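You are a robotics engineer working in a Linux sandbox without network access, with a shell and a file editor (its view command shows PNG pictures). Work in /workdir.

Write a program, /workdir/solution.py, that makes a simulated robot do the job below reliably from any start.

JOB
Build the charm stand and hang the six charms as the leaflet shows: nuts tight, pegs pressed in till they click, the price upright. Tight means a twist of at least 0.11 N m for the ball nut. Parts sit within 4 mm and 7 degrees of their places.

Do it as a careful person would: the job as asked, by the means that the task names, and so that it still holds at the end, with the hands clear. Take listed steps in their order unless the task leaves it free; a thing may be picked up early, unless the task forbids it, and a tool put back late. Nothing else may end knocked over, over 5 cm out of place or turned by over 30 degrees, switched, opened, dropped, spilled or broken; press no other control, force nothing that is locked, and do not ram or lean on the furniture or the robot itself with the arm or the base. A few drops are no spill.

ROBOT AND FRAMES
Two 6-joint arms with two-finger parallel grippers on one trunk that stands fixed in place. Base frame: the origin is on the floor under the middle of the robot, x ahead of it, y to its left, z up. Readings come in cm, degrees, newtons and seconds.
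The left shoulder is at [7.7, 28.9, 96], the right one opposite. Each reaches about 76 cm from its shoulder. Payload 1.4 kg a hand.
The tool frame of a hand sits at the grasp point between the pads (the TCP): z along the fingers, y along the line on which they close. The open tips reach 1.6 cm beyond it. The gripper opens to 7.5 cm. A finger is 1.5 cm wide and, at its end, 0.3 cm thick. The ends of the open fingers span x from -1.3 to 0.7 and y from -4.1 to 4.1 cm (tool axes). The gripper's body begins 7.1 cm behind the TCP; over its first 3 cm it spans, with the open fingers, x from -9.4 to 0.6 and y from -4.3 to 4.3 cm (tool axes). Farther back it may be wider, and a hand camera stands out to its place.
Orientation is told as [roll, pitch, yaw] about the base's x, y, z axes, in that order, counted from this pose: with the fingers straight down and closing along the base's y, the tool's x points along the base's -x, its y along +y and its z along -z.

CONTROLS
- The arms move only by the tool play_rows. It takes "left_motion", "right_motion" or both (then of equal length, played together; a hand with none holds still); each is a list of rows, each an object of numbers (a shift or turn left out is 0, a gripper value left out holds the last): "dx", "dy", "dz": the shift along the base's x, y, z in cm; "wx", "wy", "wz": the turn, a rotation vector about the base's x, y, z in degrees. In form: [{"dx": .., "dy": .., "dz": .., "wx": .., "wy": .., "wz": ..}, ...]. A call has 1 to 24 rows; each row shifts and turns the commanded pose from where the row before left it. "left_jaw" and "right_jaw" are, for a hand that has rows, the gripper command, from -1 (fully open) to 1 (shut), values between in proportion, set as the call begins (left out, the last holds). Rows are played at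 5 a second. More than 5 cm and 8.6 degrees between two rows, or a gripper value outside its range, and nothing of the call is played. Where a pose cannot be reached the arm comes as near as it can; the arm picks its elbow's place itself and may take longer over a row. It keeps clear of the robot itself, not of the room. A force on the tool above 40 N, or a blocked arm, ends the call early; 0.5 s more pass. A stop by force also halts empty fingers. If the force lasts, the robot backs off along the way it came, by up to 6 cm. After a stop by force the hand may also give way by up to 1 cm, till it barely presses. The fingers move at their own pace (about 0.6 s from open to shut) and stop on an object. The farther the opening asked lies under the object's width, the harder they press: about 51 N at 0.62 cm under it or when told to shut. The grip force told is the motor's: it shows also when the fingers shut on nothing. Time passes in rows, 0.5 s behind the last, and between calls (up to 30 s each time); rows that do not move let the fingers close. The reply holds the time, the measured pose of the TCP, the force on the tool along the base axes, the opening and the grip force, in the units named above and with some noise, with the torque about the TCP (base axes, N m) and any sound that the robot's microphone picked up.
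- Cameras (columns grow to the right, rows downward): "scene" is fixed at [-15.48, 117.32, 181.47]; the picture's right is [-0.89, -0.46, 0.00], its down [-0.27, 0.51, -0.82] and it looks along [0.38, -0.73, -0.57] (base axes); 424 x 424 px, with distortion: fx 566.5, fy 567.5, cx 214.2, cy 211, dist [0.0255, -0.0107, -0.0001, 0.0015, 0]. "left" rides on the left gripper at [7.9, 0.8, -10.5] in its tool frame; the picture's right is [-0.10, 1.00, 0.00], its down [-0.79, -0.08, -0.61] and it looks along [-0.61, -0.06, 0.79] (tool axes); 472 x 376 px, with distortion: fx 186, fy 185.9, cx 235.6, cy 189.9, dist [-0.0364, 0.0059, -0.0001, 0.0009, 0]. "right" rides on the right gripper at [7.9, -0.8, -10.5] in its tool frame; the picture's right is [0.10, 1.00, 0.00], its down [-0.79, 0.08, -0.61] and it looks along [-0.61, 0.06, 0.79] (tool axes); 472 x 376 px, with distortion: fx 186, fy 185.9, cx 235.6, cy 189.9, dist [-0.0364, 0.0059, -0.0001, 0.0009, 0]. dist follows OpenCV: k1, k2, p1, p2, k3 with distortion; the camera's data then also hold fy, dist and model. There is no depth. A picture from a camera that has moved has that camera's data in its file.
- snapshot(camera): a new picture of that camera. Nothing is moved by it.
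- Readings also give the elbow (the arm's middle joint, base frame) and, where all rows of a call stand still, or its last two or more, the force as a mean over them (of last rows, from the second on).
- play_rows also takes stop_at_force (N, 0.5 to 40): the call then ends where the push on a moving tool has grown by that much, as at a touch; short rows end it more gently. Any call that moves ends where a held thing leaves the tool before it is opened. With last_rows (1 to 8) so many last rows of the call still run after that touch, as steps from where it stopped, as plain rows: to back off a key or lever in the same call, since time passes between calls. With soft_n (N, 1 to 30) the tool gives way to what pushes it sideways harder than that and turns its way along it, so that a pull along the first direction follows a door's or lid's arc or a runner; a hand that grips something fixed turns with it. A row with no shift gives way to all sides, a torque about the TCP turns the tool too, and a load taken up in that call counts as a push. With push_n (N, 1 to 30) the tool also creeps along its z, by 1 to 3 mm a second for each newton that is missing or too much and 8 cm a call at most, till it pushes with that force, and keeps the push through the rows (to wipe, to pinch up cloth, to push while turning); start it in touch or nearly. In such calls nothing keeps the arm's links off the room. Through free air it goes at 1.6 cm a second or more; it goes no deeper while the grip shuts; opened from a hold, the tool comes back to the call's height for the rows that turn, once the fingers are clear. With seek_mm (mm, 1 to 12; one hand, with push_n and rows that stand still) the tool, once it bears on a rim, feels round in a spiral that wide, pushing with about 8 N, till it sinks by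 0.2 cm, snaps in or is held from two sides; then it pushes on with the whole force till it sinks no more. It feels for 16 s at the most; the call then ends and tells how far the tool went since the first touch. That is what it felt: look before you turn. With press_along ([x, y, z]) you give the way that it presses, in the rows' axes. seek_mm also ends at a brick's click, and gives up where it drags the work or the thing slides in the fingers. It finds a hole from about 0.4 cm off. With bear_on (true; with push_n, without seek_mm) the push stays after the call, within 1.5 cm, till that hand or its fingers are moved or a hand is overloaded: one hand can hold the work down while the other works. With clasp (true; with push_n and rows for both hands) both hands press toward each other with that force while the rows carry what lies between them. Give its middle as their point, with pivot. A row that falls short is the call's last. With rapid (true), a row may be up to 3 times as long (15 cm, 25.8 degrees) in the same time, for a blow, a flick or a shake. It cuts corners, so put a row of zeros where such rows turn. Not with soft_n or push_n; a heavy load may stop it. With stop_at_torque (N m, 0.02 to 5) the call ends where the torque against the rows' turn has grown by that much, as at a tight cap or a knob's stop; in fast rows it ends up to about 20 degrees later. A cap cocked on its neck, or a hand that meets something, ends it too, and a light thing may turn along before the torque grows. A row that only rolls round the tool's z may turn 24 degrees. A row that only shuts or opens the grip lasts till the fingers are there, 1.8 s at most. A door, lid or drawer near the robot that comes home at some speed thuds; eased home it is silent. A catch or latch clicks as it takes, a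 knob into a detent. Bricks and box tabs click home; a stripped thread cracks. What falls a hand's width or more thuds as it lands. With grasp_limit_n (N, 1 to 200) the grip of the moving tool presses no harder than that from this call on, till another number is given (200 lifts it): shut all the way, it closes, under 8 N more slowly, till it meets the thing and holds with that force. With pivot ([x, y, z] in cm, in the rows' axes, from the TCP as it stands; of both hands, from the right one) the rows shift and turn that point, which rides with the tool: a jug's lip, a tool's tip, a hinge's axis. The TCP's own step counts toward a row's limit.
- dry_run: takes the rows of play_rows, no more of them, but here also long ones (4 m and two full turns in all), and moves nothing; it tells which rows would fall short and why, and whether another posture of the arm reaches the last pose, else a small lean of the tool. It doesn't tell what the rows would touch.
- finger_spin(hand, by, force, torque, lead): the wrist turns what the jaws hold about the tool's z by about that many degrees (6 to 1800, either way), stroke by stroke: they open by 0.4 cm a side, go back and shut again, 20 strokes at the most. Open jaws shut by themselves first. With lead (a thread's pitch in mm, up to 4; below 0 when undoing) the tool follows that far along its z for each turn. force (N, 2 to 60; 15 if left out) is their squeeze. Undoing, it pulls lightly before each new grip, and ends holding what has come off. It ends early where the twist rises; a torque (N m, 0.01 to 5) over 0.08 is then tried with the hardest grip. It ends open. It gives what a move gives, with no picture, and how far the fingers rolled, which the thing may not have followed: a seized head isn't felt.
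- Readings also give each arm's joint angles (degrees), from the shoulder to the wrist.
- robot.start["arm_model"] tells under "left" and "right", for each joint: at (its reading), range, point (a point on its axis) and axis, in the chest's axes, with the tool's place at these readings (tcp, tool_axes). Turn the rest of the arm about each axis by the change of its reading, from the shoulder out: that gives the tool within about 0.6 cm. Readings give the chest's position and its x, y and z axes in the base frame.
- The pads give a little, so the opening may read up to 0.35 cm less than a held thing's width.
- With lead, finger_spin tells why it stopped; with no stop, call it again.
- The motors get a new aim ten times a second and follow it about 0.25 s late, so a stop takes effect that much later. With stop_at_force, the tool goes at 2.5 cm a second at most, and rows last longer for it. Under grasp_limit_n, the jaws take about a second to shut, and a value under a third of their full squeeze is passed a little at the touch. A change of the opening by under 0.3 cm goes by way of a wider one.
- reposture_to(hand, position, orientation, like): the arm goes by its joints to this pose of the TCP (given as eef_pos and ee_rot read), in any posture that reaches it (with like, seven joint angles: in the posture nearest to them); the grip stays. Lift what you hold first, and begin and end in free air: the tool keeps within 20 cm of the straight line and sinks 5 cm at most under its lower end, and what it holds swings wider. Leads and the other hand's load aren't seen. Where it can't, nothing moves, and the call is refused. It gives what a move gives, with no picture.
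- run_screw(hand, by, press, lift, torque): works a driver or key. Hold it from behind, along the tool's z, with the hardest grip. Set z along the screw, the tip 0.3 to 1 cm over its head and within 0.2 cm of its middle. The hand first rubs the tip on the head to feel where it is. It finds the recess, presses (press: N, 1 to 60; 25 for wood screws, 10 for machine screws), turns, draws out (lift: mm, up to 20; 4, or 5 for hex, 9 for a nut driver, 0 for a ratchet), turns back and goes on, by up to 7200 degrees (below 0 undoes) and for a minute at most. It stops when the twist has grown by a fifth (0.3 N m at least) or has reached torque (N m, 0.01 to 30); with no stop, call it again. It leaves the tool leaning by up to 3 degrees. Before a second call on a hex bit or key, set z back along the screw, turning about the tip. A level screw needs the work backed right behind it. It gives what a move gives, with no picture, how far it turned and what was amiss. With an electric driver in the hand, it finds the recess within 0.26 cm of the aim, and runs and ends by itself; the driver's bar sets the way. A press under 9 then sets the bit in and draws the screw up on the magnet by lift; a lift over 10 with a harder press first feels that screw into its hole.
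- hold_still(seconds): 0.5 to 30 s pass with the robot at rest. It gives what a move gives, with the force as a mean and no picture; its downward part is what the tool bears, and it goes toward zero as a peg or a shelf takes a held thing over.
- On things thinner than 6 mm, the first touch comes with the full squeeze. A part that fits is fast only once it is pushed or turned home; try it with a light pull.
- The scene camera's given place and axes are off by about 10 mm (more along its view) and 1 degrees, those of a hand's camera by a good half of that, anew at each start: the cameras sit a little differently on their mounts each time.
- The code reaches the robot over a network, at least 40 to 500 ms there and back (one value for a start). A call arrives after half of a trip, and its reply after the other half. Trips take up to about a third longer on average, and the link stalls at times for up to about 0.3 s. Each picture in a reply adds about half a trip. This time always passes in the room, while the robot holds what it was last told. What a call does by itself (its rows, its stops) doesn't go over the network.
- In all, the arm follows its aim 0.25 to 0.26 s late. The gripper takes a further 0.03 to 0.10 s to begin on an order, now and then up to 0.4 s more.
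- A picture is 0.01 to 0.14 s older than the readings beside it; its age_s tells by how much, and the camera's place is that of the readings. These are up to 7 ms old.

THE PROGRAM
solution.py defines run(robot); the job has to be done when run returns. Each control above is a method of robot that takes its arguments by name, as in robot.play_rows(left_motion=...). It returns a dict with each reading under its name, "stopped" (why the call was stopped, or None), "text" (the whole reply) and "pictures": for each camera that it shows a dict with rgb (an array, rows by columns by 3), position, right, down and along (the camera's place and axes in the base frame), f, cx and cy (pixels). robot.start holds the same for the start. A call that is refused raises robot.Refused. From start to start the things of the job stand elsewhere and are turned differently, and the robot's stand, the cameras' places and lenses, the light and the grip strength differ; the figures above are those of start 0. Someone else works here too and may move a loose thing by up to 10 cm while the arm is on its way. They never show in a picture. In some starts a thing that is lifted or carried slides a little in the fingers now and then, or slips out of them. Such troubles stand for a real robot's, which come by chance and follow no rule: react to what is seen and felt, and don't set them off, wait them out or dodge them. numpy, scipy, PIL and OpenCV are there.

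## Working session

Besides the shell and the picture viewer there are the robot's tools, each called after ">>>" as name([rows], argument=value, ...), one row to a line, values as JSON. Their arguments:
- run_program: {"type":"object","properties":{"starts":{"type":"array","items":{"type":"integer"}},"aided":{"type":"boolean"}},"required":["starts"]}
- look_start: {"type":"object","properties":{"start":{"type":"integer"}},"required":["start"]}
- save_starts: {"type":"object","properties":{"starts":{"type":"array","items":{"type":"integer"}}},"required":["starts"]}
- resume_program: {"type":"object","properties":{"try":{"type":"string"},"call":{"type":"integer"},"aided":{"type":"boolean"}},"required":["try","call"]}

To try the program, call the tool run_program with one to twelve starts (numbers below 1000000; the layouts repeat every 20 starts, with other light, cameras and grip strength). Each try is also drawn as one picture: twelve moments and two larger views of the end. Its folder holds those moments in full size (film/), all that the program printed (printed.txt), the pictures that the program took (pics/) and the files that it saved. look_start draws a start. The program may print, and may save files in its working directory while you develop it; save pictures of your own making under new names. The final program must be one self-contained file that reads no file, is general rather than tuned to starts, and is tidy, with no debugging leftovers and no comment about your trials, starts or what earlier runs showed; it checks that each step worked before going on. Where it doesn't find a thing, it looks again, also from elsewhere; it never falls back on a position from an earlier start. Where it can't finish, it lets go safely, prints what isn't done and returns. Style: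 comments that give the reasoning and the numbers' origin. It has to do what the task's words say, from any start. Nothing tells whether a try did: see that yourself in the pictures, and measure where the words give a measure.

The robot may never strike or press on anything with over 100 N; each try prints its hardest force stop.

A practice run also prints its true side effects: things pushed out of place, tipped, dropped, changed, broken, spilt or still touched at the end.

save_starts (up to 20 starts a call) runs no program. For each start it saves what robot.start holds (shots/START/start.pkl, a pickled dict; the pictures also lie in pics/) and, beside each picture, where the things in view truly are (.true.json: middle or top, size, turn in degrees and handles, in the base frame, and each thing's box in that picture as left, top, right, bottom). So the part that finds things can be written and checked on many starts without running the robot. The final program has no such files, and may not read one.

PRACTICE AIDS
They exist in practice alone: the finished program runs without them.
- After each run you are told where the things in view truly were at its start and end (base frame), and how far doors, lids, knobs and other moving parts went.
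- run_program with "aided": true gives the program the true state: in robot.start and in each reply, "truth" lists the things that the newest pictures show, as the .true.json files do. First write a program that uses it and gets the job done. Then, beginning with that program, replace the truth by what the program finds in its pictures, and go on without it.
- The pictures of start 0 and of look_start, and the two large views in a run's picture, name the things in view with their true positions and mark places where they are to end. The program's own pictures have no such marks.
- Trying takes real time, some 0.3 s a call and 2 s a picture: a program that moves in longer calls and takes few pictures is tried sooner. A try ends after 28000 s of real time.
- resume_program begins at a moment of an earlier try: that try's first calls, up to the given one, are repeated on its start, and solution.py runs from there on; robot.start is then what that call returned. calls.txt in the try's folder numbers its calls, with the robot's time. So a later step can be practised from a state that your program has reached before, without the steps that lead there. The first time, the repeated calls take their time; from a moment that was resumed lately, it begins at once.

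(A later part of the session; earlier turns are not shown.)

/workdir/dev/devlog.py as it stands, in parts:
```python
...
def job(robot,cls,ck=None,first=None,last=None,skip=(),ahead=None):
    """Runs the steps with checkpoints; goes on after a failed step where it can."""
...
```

```bash
cd /workdir && cat src/75_fitting.py src/80_nuts.py
```

```text
# ---------------------------------------------------------------- putting parts in

# Where a part goes: on which thing, its pose there, the way out and how deep it goes in.
# Each of its leading points, the tips, has a mouth: a point on some thing.
Seat = namedtuple("Seat", "base local out depth tips mouths")
HOVER = 0.5
HANG = 1.8   # how far from the rail the leaflet shows the charms
CATCH = 0.08  # about how far off its middle a chamfered hole still takes a part


class Fitting(Handling):
    """Brings a part to its seat and feels it in."""

    def goal(self, seat):
        return self[seat.base].pose @ seat.local

    def outward(self, seat):
        return self[seat.base].pose[:3, :3] @ seat.out

    def offsets(self, name, seat):
        """From each mouth to its tip."""
        return apply(self[name].pose, seat.tips) - [apply(self[thing].pose, point) for thing, point in seat.mouths]

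    def heights(self, name, seat):
        return self.offsets(name, seat) @ self.outward(seat)

    def tool_for(self, name, seat, height, aside=0):
        """The tool's pose that has the tips that far before their mouths."""
        goal = self.goal(seat)
        mouths = [apply(self[thing].pose, point) for thing, point in seat.mouths]
        shift = np.mean(mouths - apply(goal, seat.tips), axis=0) + height * self.outward(seat) + aside
        return shifted(goal, shift) @ inv(self[name].local)

    def end_holds(self, name, seat, lift=0.0, **limits):
        """The holds in which the part can be brought to within lift of its seat."""
        out = self.outward(seat)
        return self.holds(name, shifted(self.goal(seat), lift * out), (seat.depth + 1.5 - lift) * out, **limits)

    def fetch(self, name, seat, **limits):
        """Gets the part into a hand that can fit it, and returns that hold."""
        ends = self.end_holds(name, seat, **limits)
        for _ in range(6):
            hand = self.holder(name)
            if hand:
                grip = Grip(inv(self[name].local), self.width[hand], 0)
                fitting = self.end_holds(name, seat, **{**limits, "grips": [grip], "hands": [hand]})
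                if fitting:
                    self.relabel(name, inv(fitting[0].turn))
                    return fitting[0]
                starts = [Hold(0, hand, grip, np.eye(4), None)]
            else:
                starts = self.holds(name, self[name].pose, LIFT)
            start, change, place = self.chain_of(name, starts, ends)
            log("PLAN", name, start.hand, start.grip.pose[:3, 3], start.grip.pose[:3, 2], place is not None and place[:3, 3])  #D
            if not hand:
                self.pick(name, start)
            elif isinstance(change, Hold):
                self.set_down(name, change, place)
            else:
                self.hand_over(name, change, place)
        raise Failed("no grip for its place")

    def relabel(self, name, turn):
        """Counts a symmetric part as turned in itself."""
        thing, A = self[name], carry(inv(turn))
        thing.local = thing.local @ turn
        self.cov[thing.rows] = A @ self.cov[thing.rows]
        self.cov[:, thing.rows] = self.cov[:, thing.rows] @ A.T

    def tip_motions(self, name, seat):
        """How each tip moves with each joint."""
        hand = self.holder(name)
        _, points, axes = chain(hand, self.q[hand] + self.joints[hand].offset)
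        return [np.radians(np.cross(axes, tip - points)).T for tip in apply(self[name].pose, seat.tips)]

    def landing(self, name, seat, error):
        """Where the tips will meet their mouths, and how that changes with each joint.

        From above they come by the shoulder alone, which is the smoothest joint."""
        out, motions, places = self.outward(seat), [], []
        for J, offset in zip(self.tip_motions(name, seat), self.offsets(name, seat) - error):
            way = J[:, 1] if out[2] > 0.7 else out
            project = np.eye(3) - np.outer(way, out) / (way @ out)
            motions.append(project @ J)
            places.append(project @ offset)
        return np.vstack(motions), np.array(places)

    def line_up(self, name, seat, height, error, within=0.06):
        """Inches the tips in line with their mouths, and that far before them."""
        hand, out = self.holder(name), self.outward(seat)
        for attempt in range(10):
            J, places = self.landing(name, seat, error)
            high = (self.offsets(name, seat) - error) @ out - height
            log("    line", places.ravel(), high)  #D
            if np.linalg.norm(places, axis=1).max() < within * (1 + attempt / 8) and abs(high.mean()) < 0.3:
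                return
            # The height matters less, and a degree of tilt as much as 0.3 mm.
            J = np.vstack([J, 0.3 * out @ self.tip_motions(name, seat), 0.03 * jacobian(hand, self.q[hand])[3:]])
            wrong = np.hstack([places.ravel(), 0.3 * high, 0.03 * rotvec(self[name].pose @ inv(self.goal(seat)))])
            self.inch(hand, surest_step(J, wrong))

    def dip(self, name, seat, by):
        """Lowers the part by the shoulder, with the other joints braced against the touch."""
        hand, J = self.holder(name), np.mean(self.tip_motions(name, seat), axis=0)
        self.inch(hand, np.eye(6)[1] * by / -J[2, 1], -0.5 * np.tanh(J[2] / 0.1))

    def guesses(self, name, seat, count=500):
        """Errors that the estimate of the tips may have, most of all along the sight of the hand that holds them."""
        thing, eye = self[name], self.eyes[self.holder(name)]
        J = np.vstack([thing.pose[:3, :3] @ (carry(pose(-np.asarray(tip))) @ self.relative(self[base], thing))[:3]
                       for tip, (base, _) in zip(seat.tips, seat.mouths)])
        errors = self.random.multivariate_normal(np.zeros(len(J)), 0.5 * J @ self.cov @ J.T, count).reshape(count, -1, 3)
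        sight = unit(apply(thing.pose, seat.tips).mean(0) - eye.pose[:3, 3])
        return errors + self.random.normal(size=(count, 1, 1)) * 0.14 * sight + self.random.normal(size=(count, 1, 3)) * 0.05

    def hover(self, name, seat):
        """Brings the part to its opening, and the other hand's camera to where it sees that best."""
        hand = self.holder(name)
        self.travel(hand, self.tool_for(name, seat, 1.8))
        self.look(hand)
        self.watch(OTHER[hand], self[name], self[seat.base], seat.tips)
        self.look(OTHER[hand])

    def peck(self, name, seat, error):
        """Lowers the tips past their mouths. Returns which went in; unless all did, it rises again."""
        out = self.outward(seat)
        self.dip(name, seat, ((self.offsets(name, seat) - error) @ out).max() + 0.5)
        self.jostle(self[seat.base], 0.05)
        self.loosen(name, 0.2)
        self.glance()
        offsets = self.offsets(name, seat)
        sunk = (offsets - error) @ out < -0.3
        if not sunk.all():
            self.dip(name, seat, -HOVER)
        return sunk, offsets

    def enter(self, name, seat, probe):
        """Probes with the part until it goes into its opening, and returns the error of the estimate.

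        Each miss rules out the errors with which it would have gone in, and tells the rim's height."""
        hand, out = self.holder(name), self.outward(seat)

        def apart(a, b):
            return np.linalg.norm(np.cross(a - b, out), axis=-1).max(-1)

        self.move(hand, self.tool_for(name, seat, HOVER + 0.1))
        self.glance()
        errors = self.guesses(name, seat)
        odds, near = np.ones(len(errors)), np.exp(-0.5 * (apart(errors[:, None], errors) / CATCH) ** 2)
        for attempt in range(20):
            best = near[(near @ odds).argmax()] * odds
            error = np.tensordot(best / best.sum(), errors, 1)
            self.line_up(name, seat, HOVER, error)
            log("  lined", self.offsets(name, seat).ravel(), self.uncertainty(self[name], self[seat.base], seat.tips[0])[:3])  #D
            landing = self.landing(name, seat, error)[1] + error
            sunk, offsets = probe(name, seat, error)
            log("PECK", name, attempt, sunk, error.ravel(), offsets.ravel(), truth(name.split()[0])[:2])  #D
            if sunk.all():
                return error.mean(0)
            caught = np.exp(-0.5 * (np.linalg.norm(np.cross(landing - errors, out), axis=-1) / CATCH) ** 2)
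            odds *= np.where(sunk, caught + 0.05, 1 - 0.8 * caught).prod(1)
            odds *= np.exp(-0.5 * (((offsets - errors) @ out)[:, ~sunk].min(1) / (0.06 * (1 + attempt))) ** 2) + 0.01
        raise Failed("it doesn't go in")

    def let_go(self, name, seat, hold, slack=GAP, short=0.0):
        """Leaves the part that far short of its seat, and draws the hand away."""
        hand = hold.hand
        self.ease(hand)
        self.jaws(hand, self.width[hand] + slack)
        self.homes[name] = seat.local
        self.put(name, self[seat.base], shifted(seat.local, short * seat.out), SEATED + np.r_[np.abs(seat.out) * 0.3, 0, 0, 0])
        self.jostle(self[name], 0.3)
        self.move(hand, shifted(self.tools[hand].pose, hold.approach))
        self.glance()
        log("PLACED", name, (inv(seat.local) @ self[name].local)[:3, 3], rotvec(inv(seat.local) @ self[name].local), truth(name.split()[0])[:2], truth("plinth"))  #D

    def install(self, name, seat):
        """Stands a part in its holes, with a light push at the end."""
        hold = self.fetch(name, seat)
        hand, out = hold.hand, self.outward(seat)
        self.hover(name, seat)
        error = self.enter(name, seat, self.peck)
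        self.move(hand, self.tool_for(name, seat, -seat.depth, error), pace=0.5, free=False)
        self.push({hand: (-3 * out, apply(self[name].pose, seat.tips).mean(0))})
        self.let_go(name, seat, hold)


def post_seat(side):
    hole = (POST_X, side * POST_Y, PLINTH_TOP)
    return Seat("plinth", pose(hole), Z, TENON, [-TENON * Z], [("plinth", hole)])


def rail_seat(left, right):
    return Seat("plinth", pose((POST_X, 0, PLINTH_TOP + POST)), Z, STUD, [POST_Y * Y, -POST_Y * Y],
                [(post, (POST + STUD) * Z) for post in (left, right)])


def nut_seat(side):
    stud = (0, side * POST_Y, STUD)
    return Seat("rail", pose((0, side * POST_Y, RAIL_HEIGHT)), Z, STUD - RAIL_HEIGHT, [0 * Z], [("rail", stud)])


def price_seat():
    return Seat("plinth", pose((SLOT_X, 0, PLINTH_TOP - SLOT_DEPTH)), Z, SLOT_DEPTH, [3 * Y, -3 * Y],
                [("plinth", (SLOT_X, y, PLINTH_TOP)) for y in (3, -3)])


def peg_seat(i):
    hole = (-0.9, peg_y(i), PEG_Z)
    return Seat("rail", pose(hole), -X, PIN, [PIN * X], [("rail", hole)])


def charm_seat(i):
    """The ring round the middle of its peg; its mouth is the peg's head."""
    return Seat("rail", pose((-0.9 - HANG, peg_y(i), PEG_Z)), -X, -PEG_END - HANG, [0 * X],
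                [("rail", (-0.9 + PEG_END, peg_y(i), PEG_Z))])


def header_seat():
    return Seat("rail", pose(RAIL_HEIGHT * Z), Z, DOWEL, [(0, y, -DOWEL) for y in (DOWEL_Y, -DOWEL_Y)],
                [("rail", (0, y, RAIL_HEIGHT)) for y in (DOWEL_Y, -DOWEL_Y)])
# ---------------------------------------------------------------- the nuts
# The studs are too far off for the fingers to point down at them, so finger_spin is of no use.
# The hand lies nearly level instead and swings round the stud like a spanner.

NUT_MIDDLE, NUT_WIDTH = 1.1 * Z, 2.6
PITCH, THREAD = 0.1, 0.62  # an M6 thread, and how far the nut goes on it
TIGHT = 0.16               # N m, safely over the 0.11 that is asked for


class Nuts(Fitting):
    """Starts the nuts on their studs and screws them down."""

    def catch_thread(self, name, seat, error):
        """Dips the nut onto the stud. If the thread has caught, the post follows a light pull."""
        self.dip(name, seat, (self.offsets(name, seat) - error)[0, 2] + 0.6)
        self.jostle(self["rail"], 0.1)
        self.loosen(name, 0.2)
        self.glance()
        low, before = self.offsets(name, seat), self[name].pose[2, 3]
        self.dip(name, seat, -0.7)
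        self.jostle(self["rail"], 0.4)
        self.glance()
        rise = self[name].pose[2, 3] - before
        log("  pulled", low.ravel(), self.offsets(name, seat).ravel(), rise, truth("post"))  #D
        return (self.offsets(name, seat) - low)[:, 2] < rise / 2, low

    def start_nut(self, name, seat):
        hold = self.fetch(name, seat, lift=THREAD)
        self.hover(name, seat)
        self.enter(name, seat, self.catch_thread)
        self.dip(name, seat, 0.8)
        self.let_go(name, seat, hold, short=THREAD)

    def spanner(self, name, yaw):
        return tool(apply(self[name].pose, NUT_MIDDLE), yaw, 83) @ pose((-0.05, 0, -0.3))

    def sweep(self, name):
        """The hand and the two headings of the widest swing round a nut, up to 90 degrees."""
        others, best = self.obstacles(HANDS), (0, None, [])
        for hand in HANDS:
            run = []
            for yaw in range(-150, 131, 5):
                q = self.aim_at(hand, self.spanner(name, yaw))
                run = run + [yaw] if leeway(q) > 12 and others.room(self.arm(hand, q, OPEN)[:3], 2) > 1.5 else []
                best = max(best, (len(run), hand, run), key=lambda found: found[0])
        count, hand, run = best
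        if count < 5:
            raise Failed("out of reach")
        spare = max(run[-1] - run[0] - 90, 0) / 2
        return hand, run[-1] - spare, run[0] + spare

    def swing(self, hand, name, yaws, height, **options):
        """Takes the hand round the nut through these headings, at that height over its grip."""
        way = self.straight(hand, [shifted(self.spanner(name, yaw), height * Z) for yaw in yaws])
        return self.play({hand: self.lead(hand, way, 4.0)[0]}, 1, **options)

    def tighten(self, name):
        """Turns the nut clockwise until, twice running, the twist stops the hand early in its stroke."""
        hand, first, last = self.sweep(name)
        nut, home = self[name], self.homes[name]
        self.travel(hand, shifted(self.spanner(name, first), 2.5 * Z), NUT_WIDTH + GAP)
        total, stops, misses = 0.0, 0, 0
        while stops < 2:
            self.look(hand)
            self.settle(hand, self.spanner(name, first), 0.25, 2)
            # So light a grip slips before the thread can strip. It grows if the nut should be down by now.
            self.jaws(hand, 0, grasp_limit_n=15 + float(np.clip(total / 360 - THREAD / PITCH, 0, 3)) * 5)
            turn, stopped = 0.0, False
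            if abs(self.width[hand] - NUT_WIDTH) < 0.5:
                before = self.tools[hand].pose
                stopped = self.swing(hand, name, np.linspace(first, last, 10)[1:], 0, stop_at_torque=TIGHT)
                turn = -rotvec(self.tools[hand].pose @ inv(before))[2]
            else:
                misses += 1
            log("STROKE", name, round(total), turn, stopped, self.width[hand], self.robot.last[hand + "_moment"], nut.local[2, 3] - home[2, 3], truth("nut"), truth("plinth"))  #D
            total += turn
            nut.local = shifted(home, max(nut.local[2, 3] - home[2, 3] - PITCH * turn / 360, 0) * Z)
            stops = stops + 1 if stopped and (stops == 0 or turn < 40) and nut.local[2, 3] - home[2, 3] < 0.2 else 0
            self.ease(hand)
            self.jaws(hand, NUT_WIDTH + GAP, grasp_limit_n=200)
            self.jostle(nut, 0.25)
            self.doubt(nut, [0, 0, 0.02, 0, 0, 0])
            self.swing(hand, name, np.linspace(first - turn, first if stops < 2 else first - turn, 10), 1.0)
            if misses > 5 or total > 720 + 720 * THREAD / PITCH:
                raise Failed("it doesn't get tight")
        self.move(hand, shifted(self.tools[hand].pose, 2.5 * Z))
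        self.put(name, self["rail"], home, SEATED * [1, 1, 1, 0, 0, 0])
```

```bash
cd /workdir && cat src/85_pegs.py src/90_job.py dev/devlog.py dev/build.py
```

```text
# ---------------------------------------------------------------- the pegs
# A peg clicks at 10 to 15 N, but the stand slides at 1.3 N. So the other hand lays its shut
# fingers over the rail's rear edge and presses back and down by as much as the peg is pushed.

PUSHES = (14, 18, 23, 28)


def peg_dislike(hand, poses):
    """A peg is held with the fingers as nearly along it as can be, and the hand tilted to its own side."""
    return 3 * (1 - poses[..., 0, 2]) + 2 * np.abs(poses[..., 2, 1] + 0.8 * SIDE[hand])


class Pegs(Nuts):
    """Presses the pegs in."""

    def hook(self, name, seat, hand, T):
        """The cost, pose and point of touch of the hand that backs the rail, while hand has the peg home at T."""
        other, rail = OTHER[hand], self["rail"]
        presser = []
        for shift in (0 * X, (PIN + 1.5) * self.outward(seat)):
            presser += self.arm(hand, self.aim_at(hand, shifted(T, shift)), 3.4) + [(self[name].shape, shifted(self.goal(seat), shift))]
        presser, beam = Obstacles(presser), Obstacles([(rail.shape, rail.pose)])
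        things = Obstacles(self.fixed + [(t.shape, t.pose) for t in self.things.values() if t not in (rail, self[name])])
        found = []
        for aside, yaw, lean, roll in itertools.product(range(-1, 7), range(20, 71, 10), range(40, 71, 5), (-30, 0, 30)):
            edge = np.array([0.9, seat.local[1, 3] + SIDE[other] * aside, RAIL_HEIGHT])
            G = tool(edge, -SIDE[other] * yaw, lean, SIDE[other] * roll) @ pose((-0.7, 0, 0.3))
            spare = leeway(self.aim_at(other, rail.pose @ G))
            if spare > 6:
                # A touch beside the peg turns the stand, and fingers that cross the edge steeply hold best.
                slope = math.degrees(math.atan2(-G[2, 2], G[0, 2]))
                found.append((0.7 * abs(aside) + 0.1 * abs(slope - 55) + 0.01 * abs(roll) + strain(spare), G, edge))
        for cost, G, edge in sorted(found, key=lambda f: f[0]):
            bodies = self.arm(other, self.aim_at(other, rail.pose @ G), 0)
            if presser.room(bodies, 2) > 1.3 and things.room(bodies) > 0.6 and beam.room(bodies[:3]) > 0.9:
                return cost, G, edge
        return np.inf, None, None

    def peg_plan(self, seat):
        """The peg and the hand for which that hand and the one that backs the rail are most at ease."""
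        spare = [name for name in self.things if kind_of(name) == "peg" and name != "peg rack" and name not in self.homes]
        plans = []
        for hand in HANDS:
            name = max(spare, key=lambda name: (self.holder(name) is not None, SIDE[hand] * self[name].pose[1, 3]))
            starts = [Hold(0, hand, grip, None, None) for grip in self.grips(name)]
            if not self.holder(name):
                starts = self.holds(name, self[name].pose, LIFT, hands=[hand])
            pair = cheapest(starts, self.end_holds(name, seat, hands=[hand], dislike=peg_dislike))
            if pair:
                T = self.goal(seat) @ pair[1].turn @ pair[1].grip.pose
                plans.append((pair[0].cost + pair[1].cost + self.hook(name, seat, hand, T)[0], name, hand))
        log("  peg plans", plans)  #D
        return min(plans, default=(np.inf, None, None))

    def press_peg(self, seat):
        cost, name, hand = self.peg_plan(seat)
        if not np.isfinite(cost):
            raise NoWay("out of reach")
        hold = self.fetch(name, seat, hands=[hand], dislike=peg_dislike)
        hand, other, rail = hold.hand, OTHER[hold.hand], self["rail"]
        _, G, edge = self.hook(name, seat, hand, self.tool_for(name, seat, -PIN))
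        if G is None:
            raise Failed("no room to back the rail")

        def press(force):
            out = self.outward(seat)
            self.push({hand: (-force * out, apply(self[name].pose, PIN * X)),
                       other: (force * (out - Z), apply(rail.pose, edge))}, postures)
            self.jostle(rail, 0.2)
            self.loosen(name, 0.3)

        def unhook():
            self.ease(hand, other)
            self.move(other, shifted(self.tools[other].pose, 2.2 * Z))

        def probe(name, seat, error):
            """At half the force that makes it click, the pin is a third of the way in."""
            self.move(hand, self.tool_for(name, seat, -0.6, error[0]), pace=0.4, free=False)
            self.jostle(rail, 0.3)
            self.glance()
            self.settle(other, rail.pose @ G, 0.2, 2)
            postures.update(self.q)
            press(7)
            self.glance()
            offsets = self.offsets(name, seat)
            sunk = ((offsets - error) @ self.outward(seat) < -0.3) | ("snap" in self.sounds)
            if not sunk.all():
                unhook()
                self.move(hand, shifted(self.tools[hand].pose, 1.2 * self.outward(seat)), pace=0.5)
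                self.jostle(rail, 0.4)
                self.glance()
            return sunk, offsets

        self.travel(hand, self.tool_for(name, seat, 2.0))
        self.look(hand)
        self.travel(other, shifted(rail.pose @ G, 2.2 * Z), 0.01)
        self.look(other)
        self.sounds, postures = "", {}
        self.enter(name, seat, probe)
        for force in PUSHES:
            if "snap" not in self.sounds:
                press(force)
                log("  pressed", force, self.sounds)  #D
        unhook()
        if "snap" not in self.sounds:
            raise Failed("it doesn't click")
        self.let_go(name, seat, hold)
        self.put(name, rail, seat.local, SEATED * 0.5)
# ---------------------------------------------------------------- the job

DROP = RING - 0.24 - 0.4  # a ring of 0.24 cm wire sinks by this much onto a peg of 0.4 cm radius


class Job(Pegs):
    """The leaflet's steps."""

    def hang(self, name, seat):
        """Threads the ring over the peg's head, which leaves 4 mm all round, and lowers it on the shaft."""
        hold = self.fetch(name, seat, slack=1.2)
        hand = hold.hand
        self.hover(name, seat)
        for height in (0.7, -1.3):
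            self.settle(hand, self.tool_for(name, seat, height), 0.15)
            self.jostle(self["rail"], 0.1)
            self.loosen(name, 0.3)
            self.glance()
            log("  ring", self.offsets(name, seat).ravel())  #D
        self.settle(hand, self.tool_for(name, seat, -seat.depth), 0.2)
        self.jostle(self["rail"], 0.1)
        self.loosen(name, 0.3)
        self.glance()
        offset = (inv(self.goal(seat)) @ self[name].pose)[:3, 3]
        log("  ring", offset)  #D
        if abs(offset[0]) > 0.8 or norm(offset[1:]) > 0.7:
            raise Failed("the ring isn't round the peg")
        seat = seat._replace(local=shifted(seat.local, -DROP * Z))
        self.settle(hand, shifted(self.goal(seat), 0.1 * Z) @ inv(self[name].local), 0.15, 2)
        self.let_go(name, seat, hold, slack=1.2)

    def crown(self, seat):
        """The lower finger is under the header, so that is let go with its dowels half in."""
        hold = self.fetch("header", seat, lift=1.0, slack=0.4)
        hand = hold.hand
        self.hover("header", seat)
        error = self.enter("header", seat, self.peck)
        self.move(hand, self.tool_for("header", seat, -0.95, error), pace=0.4, free=False)
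        self.let_go("header", seat, hold, slack=0.9, short=0.2)

    def recover(self):
        """Gets both hands clear after a step has gone wrong, and looks round."""
        for hand in HANDS:
            self.ease(hand)
            for thing in self.load(hand):
                if self.width[hand] < self.held[hand] - 0.4:
                    self.forget(thing.name)
            T = self.tools[hand].pose
            if not self.load(hand):
                self.jaws(hand, max(self.opening[hand], self.width[hand] + GAP))
            try:
                self.move(hand, shifted(T, 2 * Z - 2 * T[:3, 2]))
            except Failed:
                pass
        for thing in list(self.things.values()):
            self.jostle(thing, 0.2)
        for hand in HANDS:
            self.look(hand)
            self.park(hand)
            self.look(hand)

    def attempt(self, step, *args):
        for tries in range(3, -1, -1):
            try:
                return step(*args)
            except Failed as why:
                log("FAILED", step.__name__, args[:1], why, traceback.format_exc()[-500:])  #D
                if not tries:
                    raise
                self.recover()

    def steps(self):
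        """Each step's name, method and arguments, in the leaflet's order."""
        yield "left post", self.install, "post 0", post_seat(1)
        yield "right post", self.install, "post 1", post_seat(-1)
        yield "rail", self.install, "rail", rail_seat("post 0", "post 1")
        nuts = sorted(("nut 0", "nut 1"), key=lambda name: -self[name].pose[1, 3])
        for name, side in zip(nuts, (1, -1)):
            yield name + " started", self.start_nut, name, nut_seat(side)
            yield name + " tight", self.tighten, name
        yield "price", self.install, "price", price_seat()
        for i in range(6):
            yield f"peg {i + 1}", self.press_peg, peg_seat(i)
        for i, name in enumerate(CHARMS):
            yield name, self.hang, name, charm_seat(i)
        yield "header", self.crown, header_seat()
import os; os.environ['OPENBLAS_NUM_THREADS']='1'
import numpy as np
np.set_printoptions(precision=2,suppress=True,linewidth=200)
class L: f=None; clock=0.0; calls=0; truth=None; quiet=False
def log(*a):
    if L.quiet: return
    a=[round(x,2) if isinstance(x,(float,np.floating)) else x for x in a]
    if L.f: print(f'[{L.calls}|{L.clock:.0f}]',*a,file=L.f,flush=True)
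    else: print(*a)
import cv2,pickle,time
L.n=0
def show(K,pic,sc=2):
    if L.quiet: return
    L.n+=1
    log('LOOK',L.n,pic.hand,' '.join(f'{t.name.replace(" ","")}:{t.agreement:.2f}/{t.seen}' for t in K.things.values() if t.seen>5 and (t.agreement<0.6 or t.under(K.tools['left']) or t.under(K.tools['right']))))
    if not L.f: return
    im=cv2.resize((pic.rgb[:,:,::-1]*255).astype(np.uint8),None,fx=sc,fy=sc,interpolation=cv2.INTER_CUBIC)
    th=list(K.things.values())+K.fingers['left']+K.fingers['right']; m=K.marks(pic,th)
    if len(m):
        uv,n,*_=K.linearise(pic,th,m); o,w,v=pic.match(m,uv,n,np.ones(len(m)))
        for u,k,ww,vv in zip(uv,m[:,11],w,v): cv2.circle(im,tuple(np.int32((u+.5)*sc*16-8)),9,(0,255,0) if ww>.2 else (0,0,255) if vv and k==0 else (255,128,0),-1,cv2.LINE_AA,4)
    os.makedirs('o',exist_ok=True); cv2.imwrite(f'o/{L.n}.jpg',im[::-1,::-1],[cv2.IMWRITE_JPEG_QUALITY,88])
class Spy:
    """Counts and logs the robot's calls."""
    def __init__(s,robot): s.r=robot; s.start=robot.start; s.Refused=robot.Refused; s.last=robot.start; L.truth=robot.start.get('truth')
    def __getattr__(s,name):
        def call(**k):
            try: r=getattr(s.r,name)(**k)
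            except s.Refused as e: log('REFUSED',name,str(e)[:200]); raise
            L.calls+=1; L.clock=r.get('clock',L.clock); L.truth=r.get('truth') or L.truth
            if 'clock' in r: s.last=r
            extra=[l for l in r['text'].split('\n') if l and not l.startswith(('clock','left','right','chest','stops so far'))]
            if extra and name!='snapshot': log('  !!',name,' | '.join(extra)[:400])
            return r
        return call
import copy,traceback,sys
def shapes_of(K): return {**K.shapes,'F0':K.fingers['left'][0].shape,'F1':K.fingers['left'][1].shape,'F2':K.fingers['right'][0].shape,'F3':K.fingers['right'][1].shape,'palm':K.tools['left'].shape,'fore':K.forearm,'wrist':K.wrist}
def light(p):
    p=copy.copy(p); p.maps={}; p.tint=p.rgb=None; return p
def write(K,extra,f):
    ids={id(v):k for k,v in shapes_of(K).items()}; C=copy.copy(K); C.robot=None; C.known_grips={}; C.pictures={h:light(p) for h,p in K.pictures.items()}
    class P(pickle.Pickler):
        def persistent_id(s,o): return ids.get(id(o))
    P(open(f,'wb')).dump((C,extra))
def restore(f,fresh):
    S=shapes_of(fresh)
    class U(pickle.Unpickler):
        def persistent_load(s,k): return S[k]
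    K,extra=U(open(f,'rb')).load(); K.__class__=type(fresh)
    for k,v in fresh.__dict__.items(): K.__dict__.setdefault(k,v)
    K.shapes=fresh.shapes
    if K.motors is fresh.motors: K.motors=dict(K.q)
    return K,extra
class Still:
    class Refused(Exception): pass
    def __init__(s,st=0): s.start=pickle.load(open(f'/workdir/shots/{st}/start.pkl','rb'))
    def reposture_to(s,**k): raise s.Refused()
def dump(K,pic):
    if L.f:
        os.makedirs('o',exist_ok=True); p=copy.copy(pic); p.maps={}; p.tint=None; p.rgb=(pic.rgb*255+.5).astype(np.uint8); write(K,(p,L.truth),f'o/{L.n+1}.pkl')
def save(K,tag): write(K,(L.calls,L.n),f'ck_{tag}.pkl'); log('CHECKPOINT',tag,'call',L.calls)
def begin(robot,cls,ck=None):
    L.f=open('log.txt','w'); L.t=open('trace.txt','w')
    if not ck: return cls(Spy(robot))
    K,(L.calls,L.n)=restore('/workdir/runs/'+ck+'.pkl',cls(Still())); K.robot=Spy(robot); return K
def trace(K,hand,aim,n):
    if L.f:
        import built; A=built.chain(hand,aim)[0]; B=built.chain(hand,K.q[hand])[0]
        print(f'[{L.calls}|{L.clock:.0f}]',hand,n,'aim',A[:3,3],'miss',B[:3,3]-A[:3,3],'dq',K.q[hand]-aim,'q',K.q[hand].round(),'w',K.width[hand],file=L.t,flush=True)
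def truth(name): return [(*t['centre'],t['yaw'],t['tilt']) for t in L.truth or [] if name in t['name']]
def guarded(f):
    def run(robot):
        try: f(robot)
        except Exception: log('CRASH',traceback.format_exc()[-900:])
    return run
def soft(f,*a,**k):
    import built
    try: return f(*a,**k)
    except built.Failed as e: log('failed:',str(e)[:100])
def tell(K,tag,*names):
    K.robot.snapshot(camera='scene'); log(tag,*[truth(n) for n in names])

def job(robot,cls,ck=None,first=None,last=None,skip=(),ahead=None):
    """Runs the steps with checkpoints; goes on after a failed step where it can."""
    import built
    K=begin(robot,cls,ck)
    if not ck: K.survey(); save(K,'survey')
    if ahead: ahead(K)
    on=first is None
    for what,step,*args in K.steps():
        on=on or what==first
        if not on or what.startswith(tuple(skip)): continue
        t=time.time(); log('STEP',what)
        try: K.attempt(step,*args); log('DONE',what,round(time.time()-t),'s'); save(K,what.replace(' ','_'))
        except (built.Failed,KeyError) as e:
            log('GAVE UP',what,repr(e))
            if what in ('left post','right post','rail') or any(K.load(h) for h in built.HANDS): break
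        if what==last: break
    for h in built.HANDS: soft(K.park,h)
    K.glance(); K.robot.snapshot(camera='scene')
    for t in L.truth or []: log('END',t['name'],t['centre'],t['yaw'],t['tilt'])
    return K
import glob,sys,re
src='\n\n'.join(open(f).read().strip('\n')+'\n' for f in sorted(glob.glob('/workdir/src/*.py')))
open('/workdir/dev/built.py','w').write('from devlog import *\n'+src)
if 'final' in sys.argv:
    open('/workdir/solution.py','w').write(''.join(l for l in src.splitlines(True) if not l.rstrip().endswith('#D')))
```

```bash
cd /workdir && python3 dev/build.py && cat > solution.py <<'EOF'
import sys; sys.path.insert(0,'/workdir/dev')
from built import *
@guarded
def run(robot):
    job(robot,Job)
EOF
ls runs | tail -3; nproc; free -g; df -h /workdir | tail -1
```

```text
027_start2
028_start2
029_start2
2
               total        used        free      shared  buff/cache   available
Mem:               3           0           3           0           0           3
Swap:              0           0           0
/dev/vda        252G  4.3G   77G   6% /
```

>>> run_program(starts=[2,1,7,13], aided=true)

```text
start 2: the program ran to its end; ended at 2437 s after 1699 calls; force stops 1, the hardest at 40 N; side effects: cs rest tipped; picture: runs/030_start2/film.png
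truly, at the start (base frame, cm): stand plinth middle [59.2, -4.7, 74.9], turned -90.0 degrees; stand post middle [66.0, 27.4, 83.5], turned -90.0 degrees; stand post middle [66.0, 20.4, 83.5], turned -90.0 degrees; peg rail middle [37.0, -8.1, 75.2], turned -89.0 degrees; star charm middle [56.8, -34.4, 77.8], turned -90.0 degrees; flower charm middle [47.8, -28.8, 77.9], turned -90.0 degrees; cloud charm middle [65.8, -34.4, 77.5], turned -90.0 degrees; butterfly charm middle [56.8, -28.8, 77.8], turned -90.0 degrees; tree charm middle [47.8, -34.4, 77.8], turned -90.0 degrees; house charm middle [65.8, -28.8, 77.8], turned -90.0 degrees; header sign middle [57.5, 24.0, 77.9], turned -90.0 degrees; price board middle [49.5, 24.0, 77.7], turned -90.0 degrees; ball nut middle [39.2, 21.5, 75.2], turned -31.0 degrees; ball nut middle [39.4, 12.0, 75.2], turned -87.0 degrees; charm peg middle [48.5, 6.8, 75.8], turned -92.0 degrees; charm peg middle [48.3, 2.7, 75.8], turned -92.0 degrees
truly, at the end (base frame, cm): stand plinth middle [56.0, 0.9, 74.9], turned -112.0 degrees; stand post middle [63.4, 13.2, 82.9], turned -114.0 degrees; stand post middle [52.6, -13.0, 82.9], turned 66.0 degrees; peg rail middle [58.0, 0.1, 89.5], turned -112.0 degrees; star charm middle [56.8, -34.4, 77.8], turned -90.0 degrees; flower charm middle [47.8, -28.8, 77.9], turned -90.0 degrees; cloud charm middle [65.8, -34.4, 77.5], turned -90.0 degrees; butterfly charm middle [54.8, -1.0, 78.9], turned -114.0 degrees; tree charm middle [53.0, -5.2, 78.9], turned -110.0 degrees; house charm middle [51.5, -9.1, 78.9], turned -110.0 degrees; header sign middle [58.0, 0.2, 92.2], turned -112.0 degrees; price board middle [52.9, 2.2, 77.1], turned -112.0 degrees; ball nut middle [63.4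, 13.2, 91.8], turned -151.0 degrees; ball nut middle [52.6, -13.0, 91.8], turned -133.0 degrees; charm peg middle [59.9, 11.8, 89.4], turned -114.0 degrees; charm peg middle [43.3, 5.4, 74.6], turned 61.0 degrees

start 1: the program ran to its end; ended at 110 s after 64 calls; force stops 0; side effects: cs post1 is still touched; picture: runs/030_start1/film.png
truly, at the start (base frame, cm): stand plinth middle [54.8, -4.0, 74.9], turned -90.0 degrees; stand post middle [54.0, 25.0, 83.5], turned -90.0 degrees; stand post middle [54.0, 18.0, 83.5], turned -90.0 degrees; peg rail middle [30.9, -2.3, 75.2], turned -97.0 degrees; star charm middle [47.5, -32.9, 77.8], turned -79.0 degrees; flower charm middle [37.7, -29.1, 77.9], turned -79.0 degrees; cloud charm middle [56.4, -31.2, 77.5], turned -79.0 degrees; butterfly charm middle [46.5, -27.4, 77.8], turned -79.0 degrees; tree charm middle [38.7, -34.6, 77.8], turned -79.0 degrees; house charm middle [55.3, -25.7, 77.8], turned -79.0 degrees; header sign middle [45.5, 21.6, 77.9], turned -90.0 degrees; price board middle [37.5, 21.6, 77.7], turned -90.0 degrees; ball nut middle [42.4, 10.9, 75.2], turned -108.0 degrees; ball nut middle [43.7, 5.7, 75.2], turned -177.0 degrees; charm peg middle [39.4, 2.0, 75.8], turned -91.0 degrees; charm peg middle [39.3, -2.1, 75.8], turned -91.0 degrees
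truly, at the end (base frame, cm): stand plinth middle [54.7, -4.0, 74.9], turned -89.0 degrees; stand post middle [56.7, 10.3, 82.9], turned -89.0 degrees; stand post middle [51.9, 18.4, 89.3], turned -90.0 degrees; peg rail middle [30.9, -2.3, 75.2], turned -97.0 degrees; star charm middle [47.5, -32.9, 77.8], turned -79.0 degrees; flower charm middle [37.7, -29.1, 77.9], turned -79.0 degrees; cloud charm middle [56.4, -31.2, 77.5], turned -79.0 degrees; butterfly charm middle [46.5, -27.4, 77.8], turned -79.0 degrees; tree charm middle [38.7, -34.6, 77.8], turned -79.0 degrees; house charm middle [55.3, -25.7, 77.8], turned -79.0 degrees; header sign middle [45.5, 21.6, 77.9], turned -90.0 degrees; price board middle [37.5, 21.6, 77.7], turned -90.0 degrees; ball nut middle [42.4, 10.9, 75.2], turned -108.0 degrees; ball nut middle [43.7, 5.7, 75.2], turned -177.0 degrees; charm peg middle [39.4, 2.0, 75.8], turned -91.0 degrees; charm peg middle [39.3, -2.1, 75.8], turned -91.0 degrees

start 7: the program ran to its end; ended at 1584 s after 1214 calls; force stops 0; side effects: cs price is still touched; picture: runs/030_start7/film.png
truly, at the start (base frame, cm): stand plinth middle [59.4, -3.0, 74.9], turned -99.0 degrees; stand post middle [61.7, 28.0, 83.5], turned -82.0 degrees; stand post middle [62.7, 21.1, 83.5], turned -82.0 degrees; peg rail middle [35.7, -9.3, 75.2], turned -83.0 degrees; star charm middle [51.5, -38.6, 77.8], turned -110.0 degrees; flower charm middle [44.9, -30.3, 77.9], turned -110.0 degrees; cloud charm middle [59.9, -41.6, 77.5], turned -110.0 degrees; butterfly charm middle [53.3, -33.3, 77.8], turned -110.0 degrees; tree charm middle [43.0, -35.6, 77.8], turned -110.0 degrees; house charm middle [61.8, -36.3, 77.8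], turned -110.0 degrees; header sign middle [53.8, 23.4, 77.9], turned -82.0 degrees; price board middle [45.9, 22.2, 77.7], turned -82.0 degrees; ball nut middle [39.2, 22.3, 75.2], turned 5.0 degrees; ball nut middle [36.6, 31.7, 75.2], turned 99.0 degrees; charm peg middle [43.7, 3.9, 75.8], turned -86.0 degrees; charm peg middle [44.0, -0.2, 75.8], turned -86.0 degrees
truly, at the end (base frame, cm): stand plinth middle [59.7, 4.7, 74.9], turned -112.0 degrees; stand post middle [67.0, 17.0, 82.9], turned -115.0 degrees; stand post middle [56.4, -9.3, 82.9], turned -112.0 degrees; peg rail middle [61.8, 3.9, 89.5], turned -112.0 degrees; star charm middle [51.5, -38.6, 77.8], turned -110.0 degrees; flower charm middle [44.9, -30.3, 77.9], turned -110.0 degrees; cloud charm middle [59.9, -41.6, 77.5], turned -110.0 degrees; butterfly charm middle [53.3, -33.3, 77.8], turned -110.0 degrees; tree charm middle [43.0, -35.6, 77.8], turned -110.0 degrees; house charm middle [61.8, -36.3, 77.8], turned -110.0 degrees; header sign middle [53.4, 26.0, 77.9], turned -66.0 degrees; price board middle [31.6, 20.8, 103.5], turned -103.0 degrees; ball nut middle [56.4, -9.3, 92.4], turned -72.0 degrees; ball nut middle [67.0, 17.0, 91.8], turned -33.0 degrees; charm peg middle [43.6, 3.9, 75.8], turned -86.0 degrees; charm peg middle [43.9, -0.1, 75.8], turned -86.0 degrees

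start 13: the program ran to its end; ended at 110 s after 82 calls; force stops 0; side effects: none; picture: runs/030_start13/film.png
truly, at the start (base frame, cm): stand plinth middle [55.7, -10.5, 74.9], turned -96.0 degrees; stand post middle [59.6, 23.7, 83.5], turned -94.0 degrees; stand post middle [59.1, 16.8, 83.5], turned -94.0 degrees; peg rail middle [31.2, -0.7, 75.2], turned -93.0 degrees; star charm middle [47.8, -43.4, 77.8], turned -111.0 degrees; flower charm middle [41.4, -35.0, 77.9], turned -111.0 degrees; cloud charm middle [56.2, -46.7, 77.5], turned -111.0 degrees; butterfly charm middle [49.8, -38.2, 77.8], turned -111.0 degrees; tree charm middle [39.4, -40.2, 77.8], turned -111.0 degrees; house charm middle [58.2, -41.5, 77.8], turned -111.0 degrees; header sign middle [50.9, 20.8, 77.9], turned -94.0 degrees; price board middle [42.9, 21.3, 77.7], turned -94.0 degrees; ball nut middle [37.6, 7.1, 75.2], turned 139.0 degrees; ball nut middle [34.4, 23.1, 75.2], turned -131.0 degrees; charm peg middle [39.3, 0.6, 75.8], turned -76.0 degrees; charm peg middle [40.3, -3.4, 75.8], turned -76.0 degrees
truly, at the end (base frame, cm): stand plinth middle [55.7, -10.5, 74.9], turned -96.0 degrees; stand post middle [59.3, 3.4, 82.9], turned -95.0 degrees; stand post middle [59.1, 16.8, 83.5], turned -94.0 degrees; peg rail middle [31.2, -0.7, 75.2], turned -93.0 degrees; star charm middle [47.8, -43.4, 77.8], turned -111.0 degrees; flower charm middle [41.4, -35.0, 77.9], turned -111.0 degrees; cloud charm middle [56.2, -46.7, 77.5], turned -111.0 degrees; butterfly charm middle [49.8, -38.2, 77.8], turned -111.0 degrees; tree charm middle [39.4, -40.2, 77.8], turned -111.0 degrees; house charm middle [58.2, -41.5, 77.8], turned -111.0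 degrees; header sign middle [50.9, 20.8, 77.9], turned -94.0 degrees; price board middle [42.9, 21.3, 77.7], turned -94.0 degrees; ball nut middle [37.6, 7.1, 75.2], turned 139.0 degrees; ball nut middle [34.4, 23.1, 75.2], turned -131.0 degrees; charm peg middle [39.3, 0.6, 75.8], turned -76.0 degrees; charm peg middle [40.3, -3.4, 75.8], turned -76.0 degrees
```

```bash
cd /workdir/runs && for s in 1 13; do echo == $s; grep -E "STEP|DONE|FAILED|GAVE UP|CRASH|PECK|PLACED|MOVED|!!|PLAN" 030_start$s/log.txt | cut -c1-260; done
```

```text
== 1
[9|16] STEP left post
[9|16] PLAN post 0 left [-0.17  0.    7.2 ] [ 0.87  0.   -0.5 ] False
[30|55] PECK post 0 0 [False] [ 0.01 -0.01 -0.01] [0.32 0.2  0.17] [(57.4, 10.6, 84.5, -89.0, 2), (54.0, 18.0, 83.5, -90.0, 0)]
[35|59] PECK post 0 1 [ True] [-0.15 -0.    0.12] [-0.11  0.04 -0.5 ] [(56.9, 10.3, 83.9, -90.0, 2), (54.0, 18.0, 83.5, -90.0, 0)]
[42|70] PLACED post 0 [-0.01  0.01  0.09] [-0.05 -0.28 -1.21] [(56.7, 10.3, 82.9, -89.0, 0), (54.0, 18.0, 83.5, -90.0, 0)] [(54.7, -4.0, 74.9, -89.0, 0)]
[42|70] DONE left post 91 s
[42|70] STEP right post
[42|70] PLAN post 1 right [-0.06  0.   11.36] [ 0.98  0.   -0.17] False
[51|91] FAILED install ('post 1',) no free way 
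[60|104] GAVE UP right post NoWay('no free way')
== 13
[9|13] STEP left post
[9|13] PLAN post 0 left [-0.17  0.    7.2 ] [ 0.87  0.   -0.5 ] False
[33|44] PECK post 0 0 [ True] [ 0.01 -0.    0.  ] [ 0.02  0.02 -0.6 ] [(59.3, 3.3, 83.8, -96.0, 1), (59.1, 16.8, 83.5, -94.0, 0)]
[40|52] PLACED post 0 [ 0.02 -0.02  0.09] [ 0.05 -0.17 -0.03] [(59.3, 3.4, 82.9, -95.0, 0), (59.1, 16.8, 83.5, -94.0, 0)] [(55.7, -10.5, 74.9, -96.0, 0)]
[40|52] DONE left post 70 s
[40|52] STEP right post
[40|52] PLAN post 1 right [-0.79  0.   11.85] [ 0.98  0.   -0.17] False
[41|58] FAILED install ('post 1',) no free way nd, grip, hold.approach)
[53|74] PLAN post 1 right [-0.79  0.   11.85] [ 0.98  0.   -0.17] False
[53|74] FAILED install ('post 1',) no free way nd, grip, hold.approach)
[65|89] PLAN post 1 right [-0.79  0.   11.85] [ 0.98  0.   -0.17] False
[65|89] FAILED install ('post 1',) no free way nd, grip, hold.approach)
[77|103] PLAN post 1 right [-0.79  0.   11.85] [ 0.98  0.   -0.17] False
[77|103] FAILED install ('post 1',) no free way nd, grip, hold.approach)
[77|103] GAVE UP right post NoWay('no free way')
```

```bash
cd /workdir/runs && for s in 2; do echo == $s; grep -E "STEP|DONE|FAILED|GAVE UP|CRASH|PLACED|MOVED|!!" 030_start$s/log.txt | grep -v "torque grew" | cut -c1-200; done
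```

```text
== 2
[9|14] STEP left post
[64|69] PLACED post 0 [0.   0.01 0.08] [-0.09 -0.1  -0.29] [(61.4, 9.5, 82.9, -90.0, 0), (66.0, 20.5, 83.5, -90.0, 0)] [(59.2, -4.7, 74.9, -90.0, 0)]
[64|69] DONE left post 106 s
[64|69] STEP right post
[105|133] PLACED post 1 [-0.03 -0.02  0.11] [ 0.14 -0.42  0.66] [(61.4, 9.5, 82.9, -90.0, 0), (61.4, -18.9, 82.9, 90.0, 0)] [(59.2, -4.7, 74.9, -90.0, 0)]
[105|133] DONE right post 89 s
[105|133] STEP rail
[415|444] FAILED install ('rail',) it doesn't go in Traceback (most recent call last):
[455|495] PLACED rail [0.04 0.09 0.11] [ 0.06  0.04 -0.15] [(61.4, -4.6, 89.5, -90.0, 90)] [(59.2, -4.7, 74.9, -90.0, 0)]
[455|495] DONE rail 497 s
[455|495] STEP nut 1 started
[492|539] PLACED nut 1 [-0.01  0.02  0.61] [-0.11  0.01 -0.  ] [(61.3, 9.6, 92.4, -86.0, 0), (39.4, 12.0, 75.2, -87.0, 0)] [(59.1, -4.7, 74.9, -90.0, 0)]
[492|539] DONE nut 1 started 54 s
[492|539] STEP nut 1 tight
[761|1074] DONE nut 1 tight 794 s
[761|1074] STEP nut 0 started
[791|1112] PLACED nut 0 [0.02 0.   0.68] [ 0.04  0.07 -0.  ] [(62.4, 13.6, 91.8, -147.0, 0), (53.8, -13.4, 92.4, -104.0, 0)] [(56.0, 0.8, 74.9, -108.0, 0)]
[791|1112] DONE nut 0 started 52 s
[791|1112] STEP nut 0 tight
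[987|1508] DONE nut 0 tight 530 s
[987|1508] STEP price
[1070|1589] PLACED price [-0.   -0.02 -0.  ] [ 0.22 -0.06 -0.46] [(52.4, 2.1, 77.1, -111.0, 0)] [(55.6, 0.9, 74.9, -112.0, 0)]
[1070|1589] DONE price 130 s
[1070|1589] STEP peg 1
[1092|1620]   !! play_rows stopped in row 6 (right hand): the arm was blocked (hand on something outside); the commanded pose is now the measured one
[1110|1639]   !! play_rows stopped in row 6 (right hand): the arm was blocked (hand on something outside); the commanded pose is now the measured one
[1115|1644]   !! play_rows heard: snap | stopped in row 10 (right hand): the arm was blocked (hand on something outside); the commanded pose is now the measured one
[1124|1653] PLACED peg 0 [ 0.05 -0.02 -0.05] [-0.    0.23  0.1 ] [(57.8, 0.1, 89.5, -111.0, 90), (59.5, 11.8, 89.5, -110.0, 90)] [(55.7, 0.9, 74.9, -111.0, 0)]
[1124|1653] DONE peg 1 124 s
[1124|1653] STEP peg 2
[1138|1682]   !! play_rows stopped in row 19 (right hand): the held thing left the tool; the commanded pose is now the measured one
[1139|1683] FAILED press_peg (Seat(base='rail', local=array([[ 1. ,  0. ,  0. , -0.9],
[1155|1708]   !! play_rows stopped in row 5 (right hand): the force on the tool passed its limit at 40 N (the readings are from after the stop); the commanded pose is now the measured one
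[1156|1709] FAILED press_peg (Seat(base='rail', local=array([[ 1. ,  0. ,  0. , -0.9],
[1175|1736] FAILED press_peg (Seat(base='rail', local=array([[ 1. ,  0. ,  0. , -0.9],
[1194|1763] FAILED press_peg (Seat(base='rail', local=array([[ 1. ,  0. ,  0. , -0.9],
[1194|1763] GAVE UP peg 2 Failed('the fingers missed it')
[1194|1763] STEP peg 3
[1201|1772] FAILED press_peg (Seat(base='rail', local=array([[ 1. ,  0. ,  0. , -0.9],
[1219|1798] FAILED press_peg (Seat(base='rail', local=array([[ 1. ,  0. ,  0. , -0.9],
[1239|1827] FAILED press_peg (Seat(base='rail', local=array([[ 1. ,  0. ,  0. , -0.9],
[1257|1852] FAILED press_peg (Seat(base='rail', local=array([[ 1. ,  0. ,  0. , -0.9],
[1257|1852] GAVE UP peg 3 Failed('the fingers missed it')
[1257|1852] STEP peg 4
[1263|1861] FAILED press_peg (Seat(base='rail', local=array([[ 1. ,  0. ,  0. , -0.9],
[1281|1887] FAILED press_peg (Seat(base='rail', local=array([[ 1. ,  0. ,  0. , -0.9],
[1299|1912] FAILED press_peg (Seat(base='rail', local=array([[ 1. ,  0. ,  0. , -0.9],
[1317|1938] FAILED press_peg (Seat(base='rail', local=array([[ 1. ,  0. ,  0. , -0.9],
[1317|1938] GAVE UP peg 4 Failed('the fingers missed it')
[1317|1938] STEP peg 5
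[1323|1945] FAILED press_peg (Seat(base='rail', local=array([[ 1. ,  0. ,  0. , -0.9],
[1341|1971] FAILED press_peg (Seat(base='rail', local=array([[ 1. ,  0. ,  0. , -0.9],
[1359|1996] FAILED press_peg (Seat(base='rail', local=array([[ 1. ,  0. ,  0. , -0.9],
[1377|2022] FAILED press_peg (Seat(base='rail', local=array([[ 1. ,  0. ,  0. , -0.9],
[1377|2022] GAVE UP peg 5 Failed('the fingers missed it')
[1377|2022] STEP peg 6
[1383|2030] FAILED press_peg (Seat(base='rail', local=array([[  1. ,   0. ,   0. ,  -0.9],
[1402|2058] FAILED press_peg (Seat(base='rail', local=array([[  1. ,   0. ,   0. ,  -0.9],
[1422|2086] FAILED press_peg (Seat(base='rail', local=array([[  1. ,   0. ,   0. ,  -0.9],
[1441|2114] FAILED press_peg (Seat(base='rail', local=array([[  1. ,   0. ,   0. ,  -0.9],
[1441|2114] GAVE UP peg 6 Failed('the fingers missed it')
[1441|2114] STEP star
[1441|2114] FAILED hang ('star',) no way to hold it ck (most recent call last):
[1453|2129] FAILED hang ('star',) no way to hold it ck (most recent call last):
[1465|2142] FAILED hang ('star',) no way to hold it ck (most recent call last):
[1477|2155] FAILED hang ('star',) no way to hold it ck (most recent call last):
[1477|2155] GAVE UP star Failed('no way to hold it')
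[1477|2155] STEP flower
[1477|2155] FAILED hang ('flower',) no way to hold it ck (most recent call last):
[1489|2169] FAILED hang ('flower',) no way to hold it ck (most recent call last):
[1501|2182] FAILED hang ('flower',) no way to hold it ck (most recent call last):
[1513|2195] FAILED hang ('flower',) no way to hold it ck (most recent call last):
[1513|2195] GAVE UP flower Failed('no way to hold it')
[1513|2195] STEP cloud
[1513|2195] FAILED hang ('cloud',) no way to hold it ck (most recent call last):
[1525|2208] FAILED hang ('cloud',) no way to hold it ck (most recent call last):
[1537|2221] FAILED hang ('cloud',) no way to hold it ck (most recent call last):
[1549|2234] FAILED hang ('cloud',) no way to hold it ck (most recent call last):
[1549|2234] GAVE UP cloud Failed('no way to hold it')
[1549|2234] STEP butterfly
[1582|2279] PLACED butterfly [0.09 0.   0.  ] [ 0.   -0.01  0.01] [(54.7, -1.0, 78.9, -114.0, 0)] [(56.0, 0.9, 74.9, -112.0, 0)]
[1582|2279] DONE butterfly 71 s
[1582|2279] STEP tree
[1610|2315] PLACED tree [-0.04  0.    0.  ] [ 0.  0. -0.] [(53.0, -5.3, 78.9, -110.0, 0)] [(56.0, 0.9, 74.9, -112.0, 0)]
[1610|2315] DONE tree 59 s
[1610|2315] STEP house
[1636|2349]   !! play_rows heard: thud
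[1639|2351] PLACED house [ 0.02  0.   -0.  ] [ 0. -0.  0.] [(51.5, -9.2, 78.9, -110.0, 0)] [(56.0, 0.9, 74.9, -112.0, 0)]
[1639|2351] DONE house 57 s
[1639|2351] STEP header
[1694|2427] PLACED header [0.   0.01 0.  ] [-0.16  0.46  0.08] [(58.0, 0.2, 92.2, -112.0, 0)] [(56.0, 0.9, 74.9, -112.0, 0)]
[1694|2427] DONE header 112 s
```

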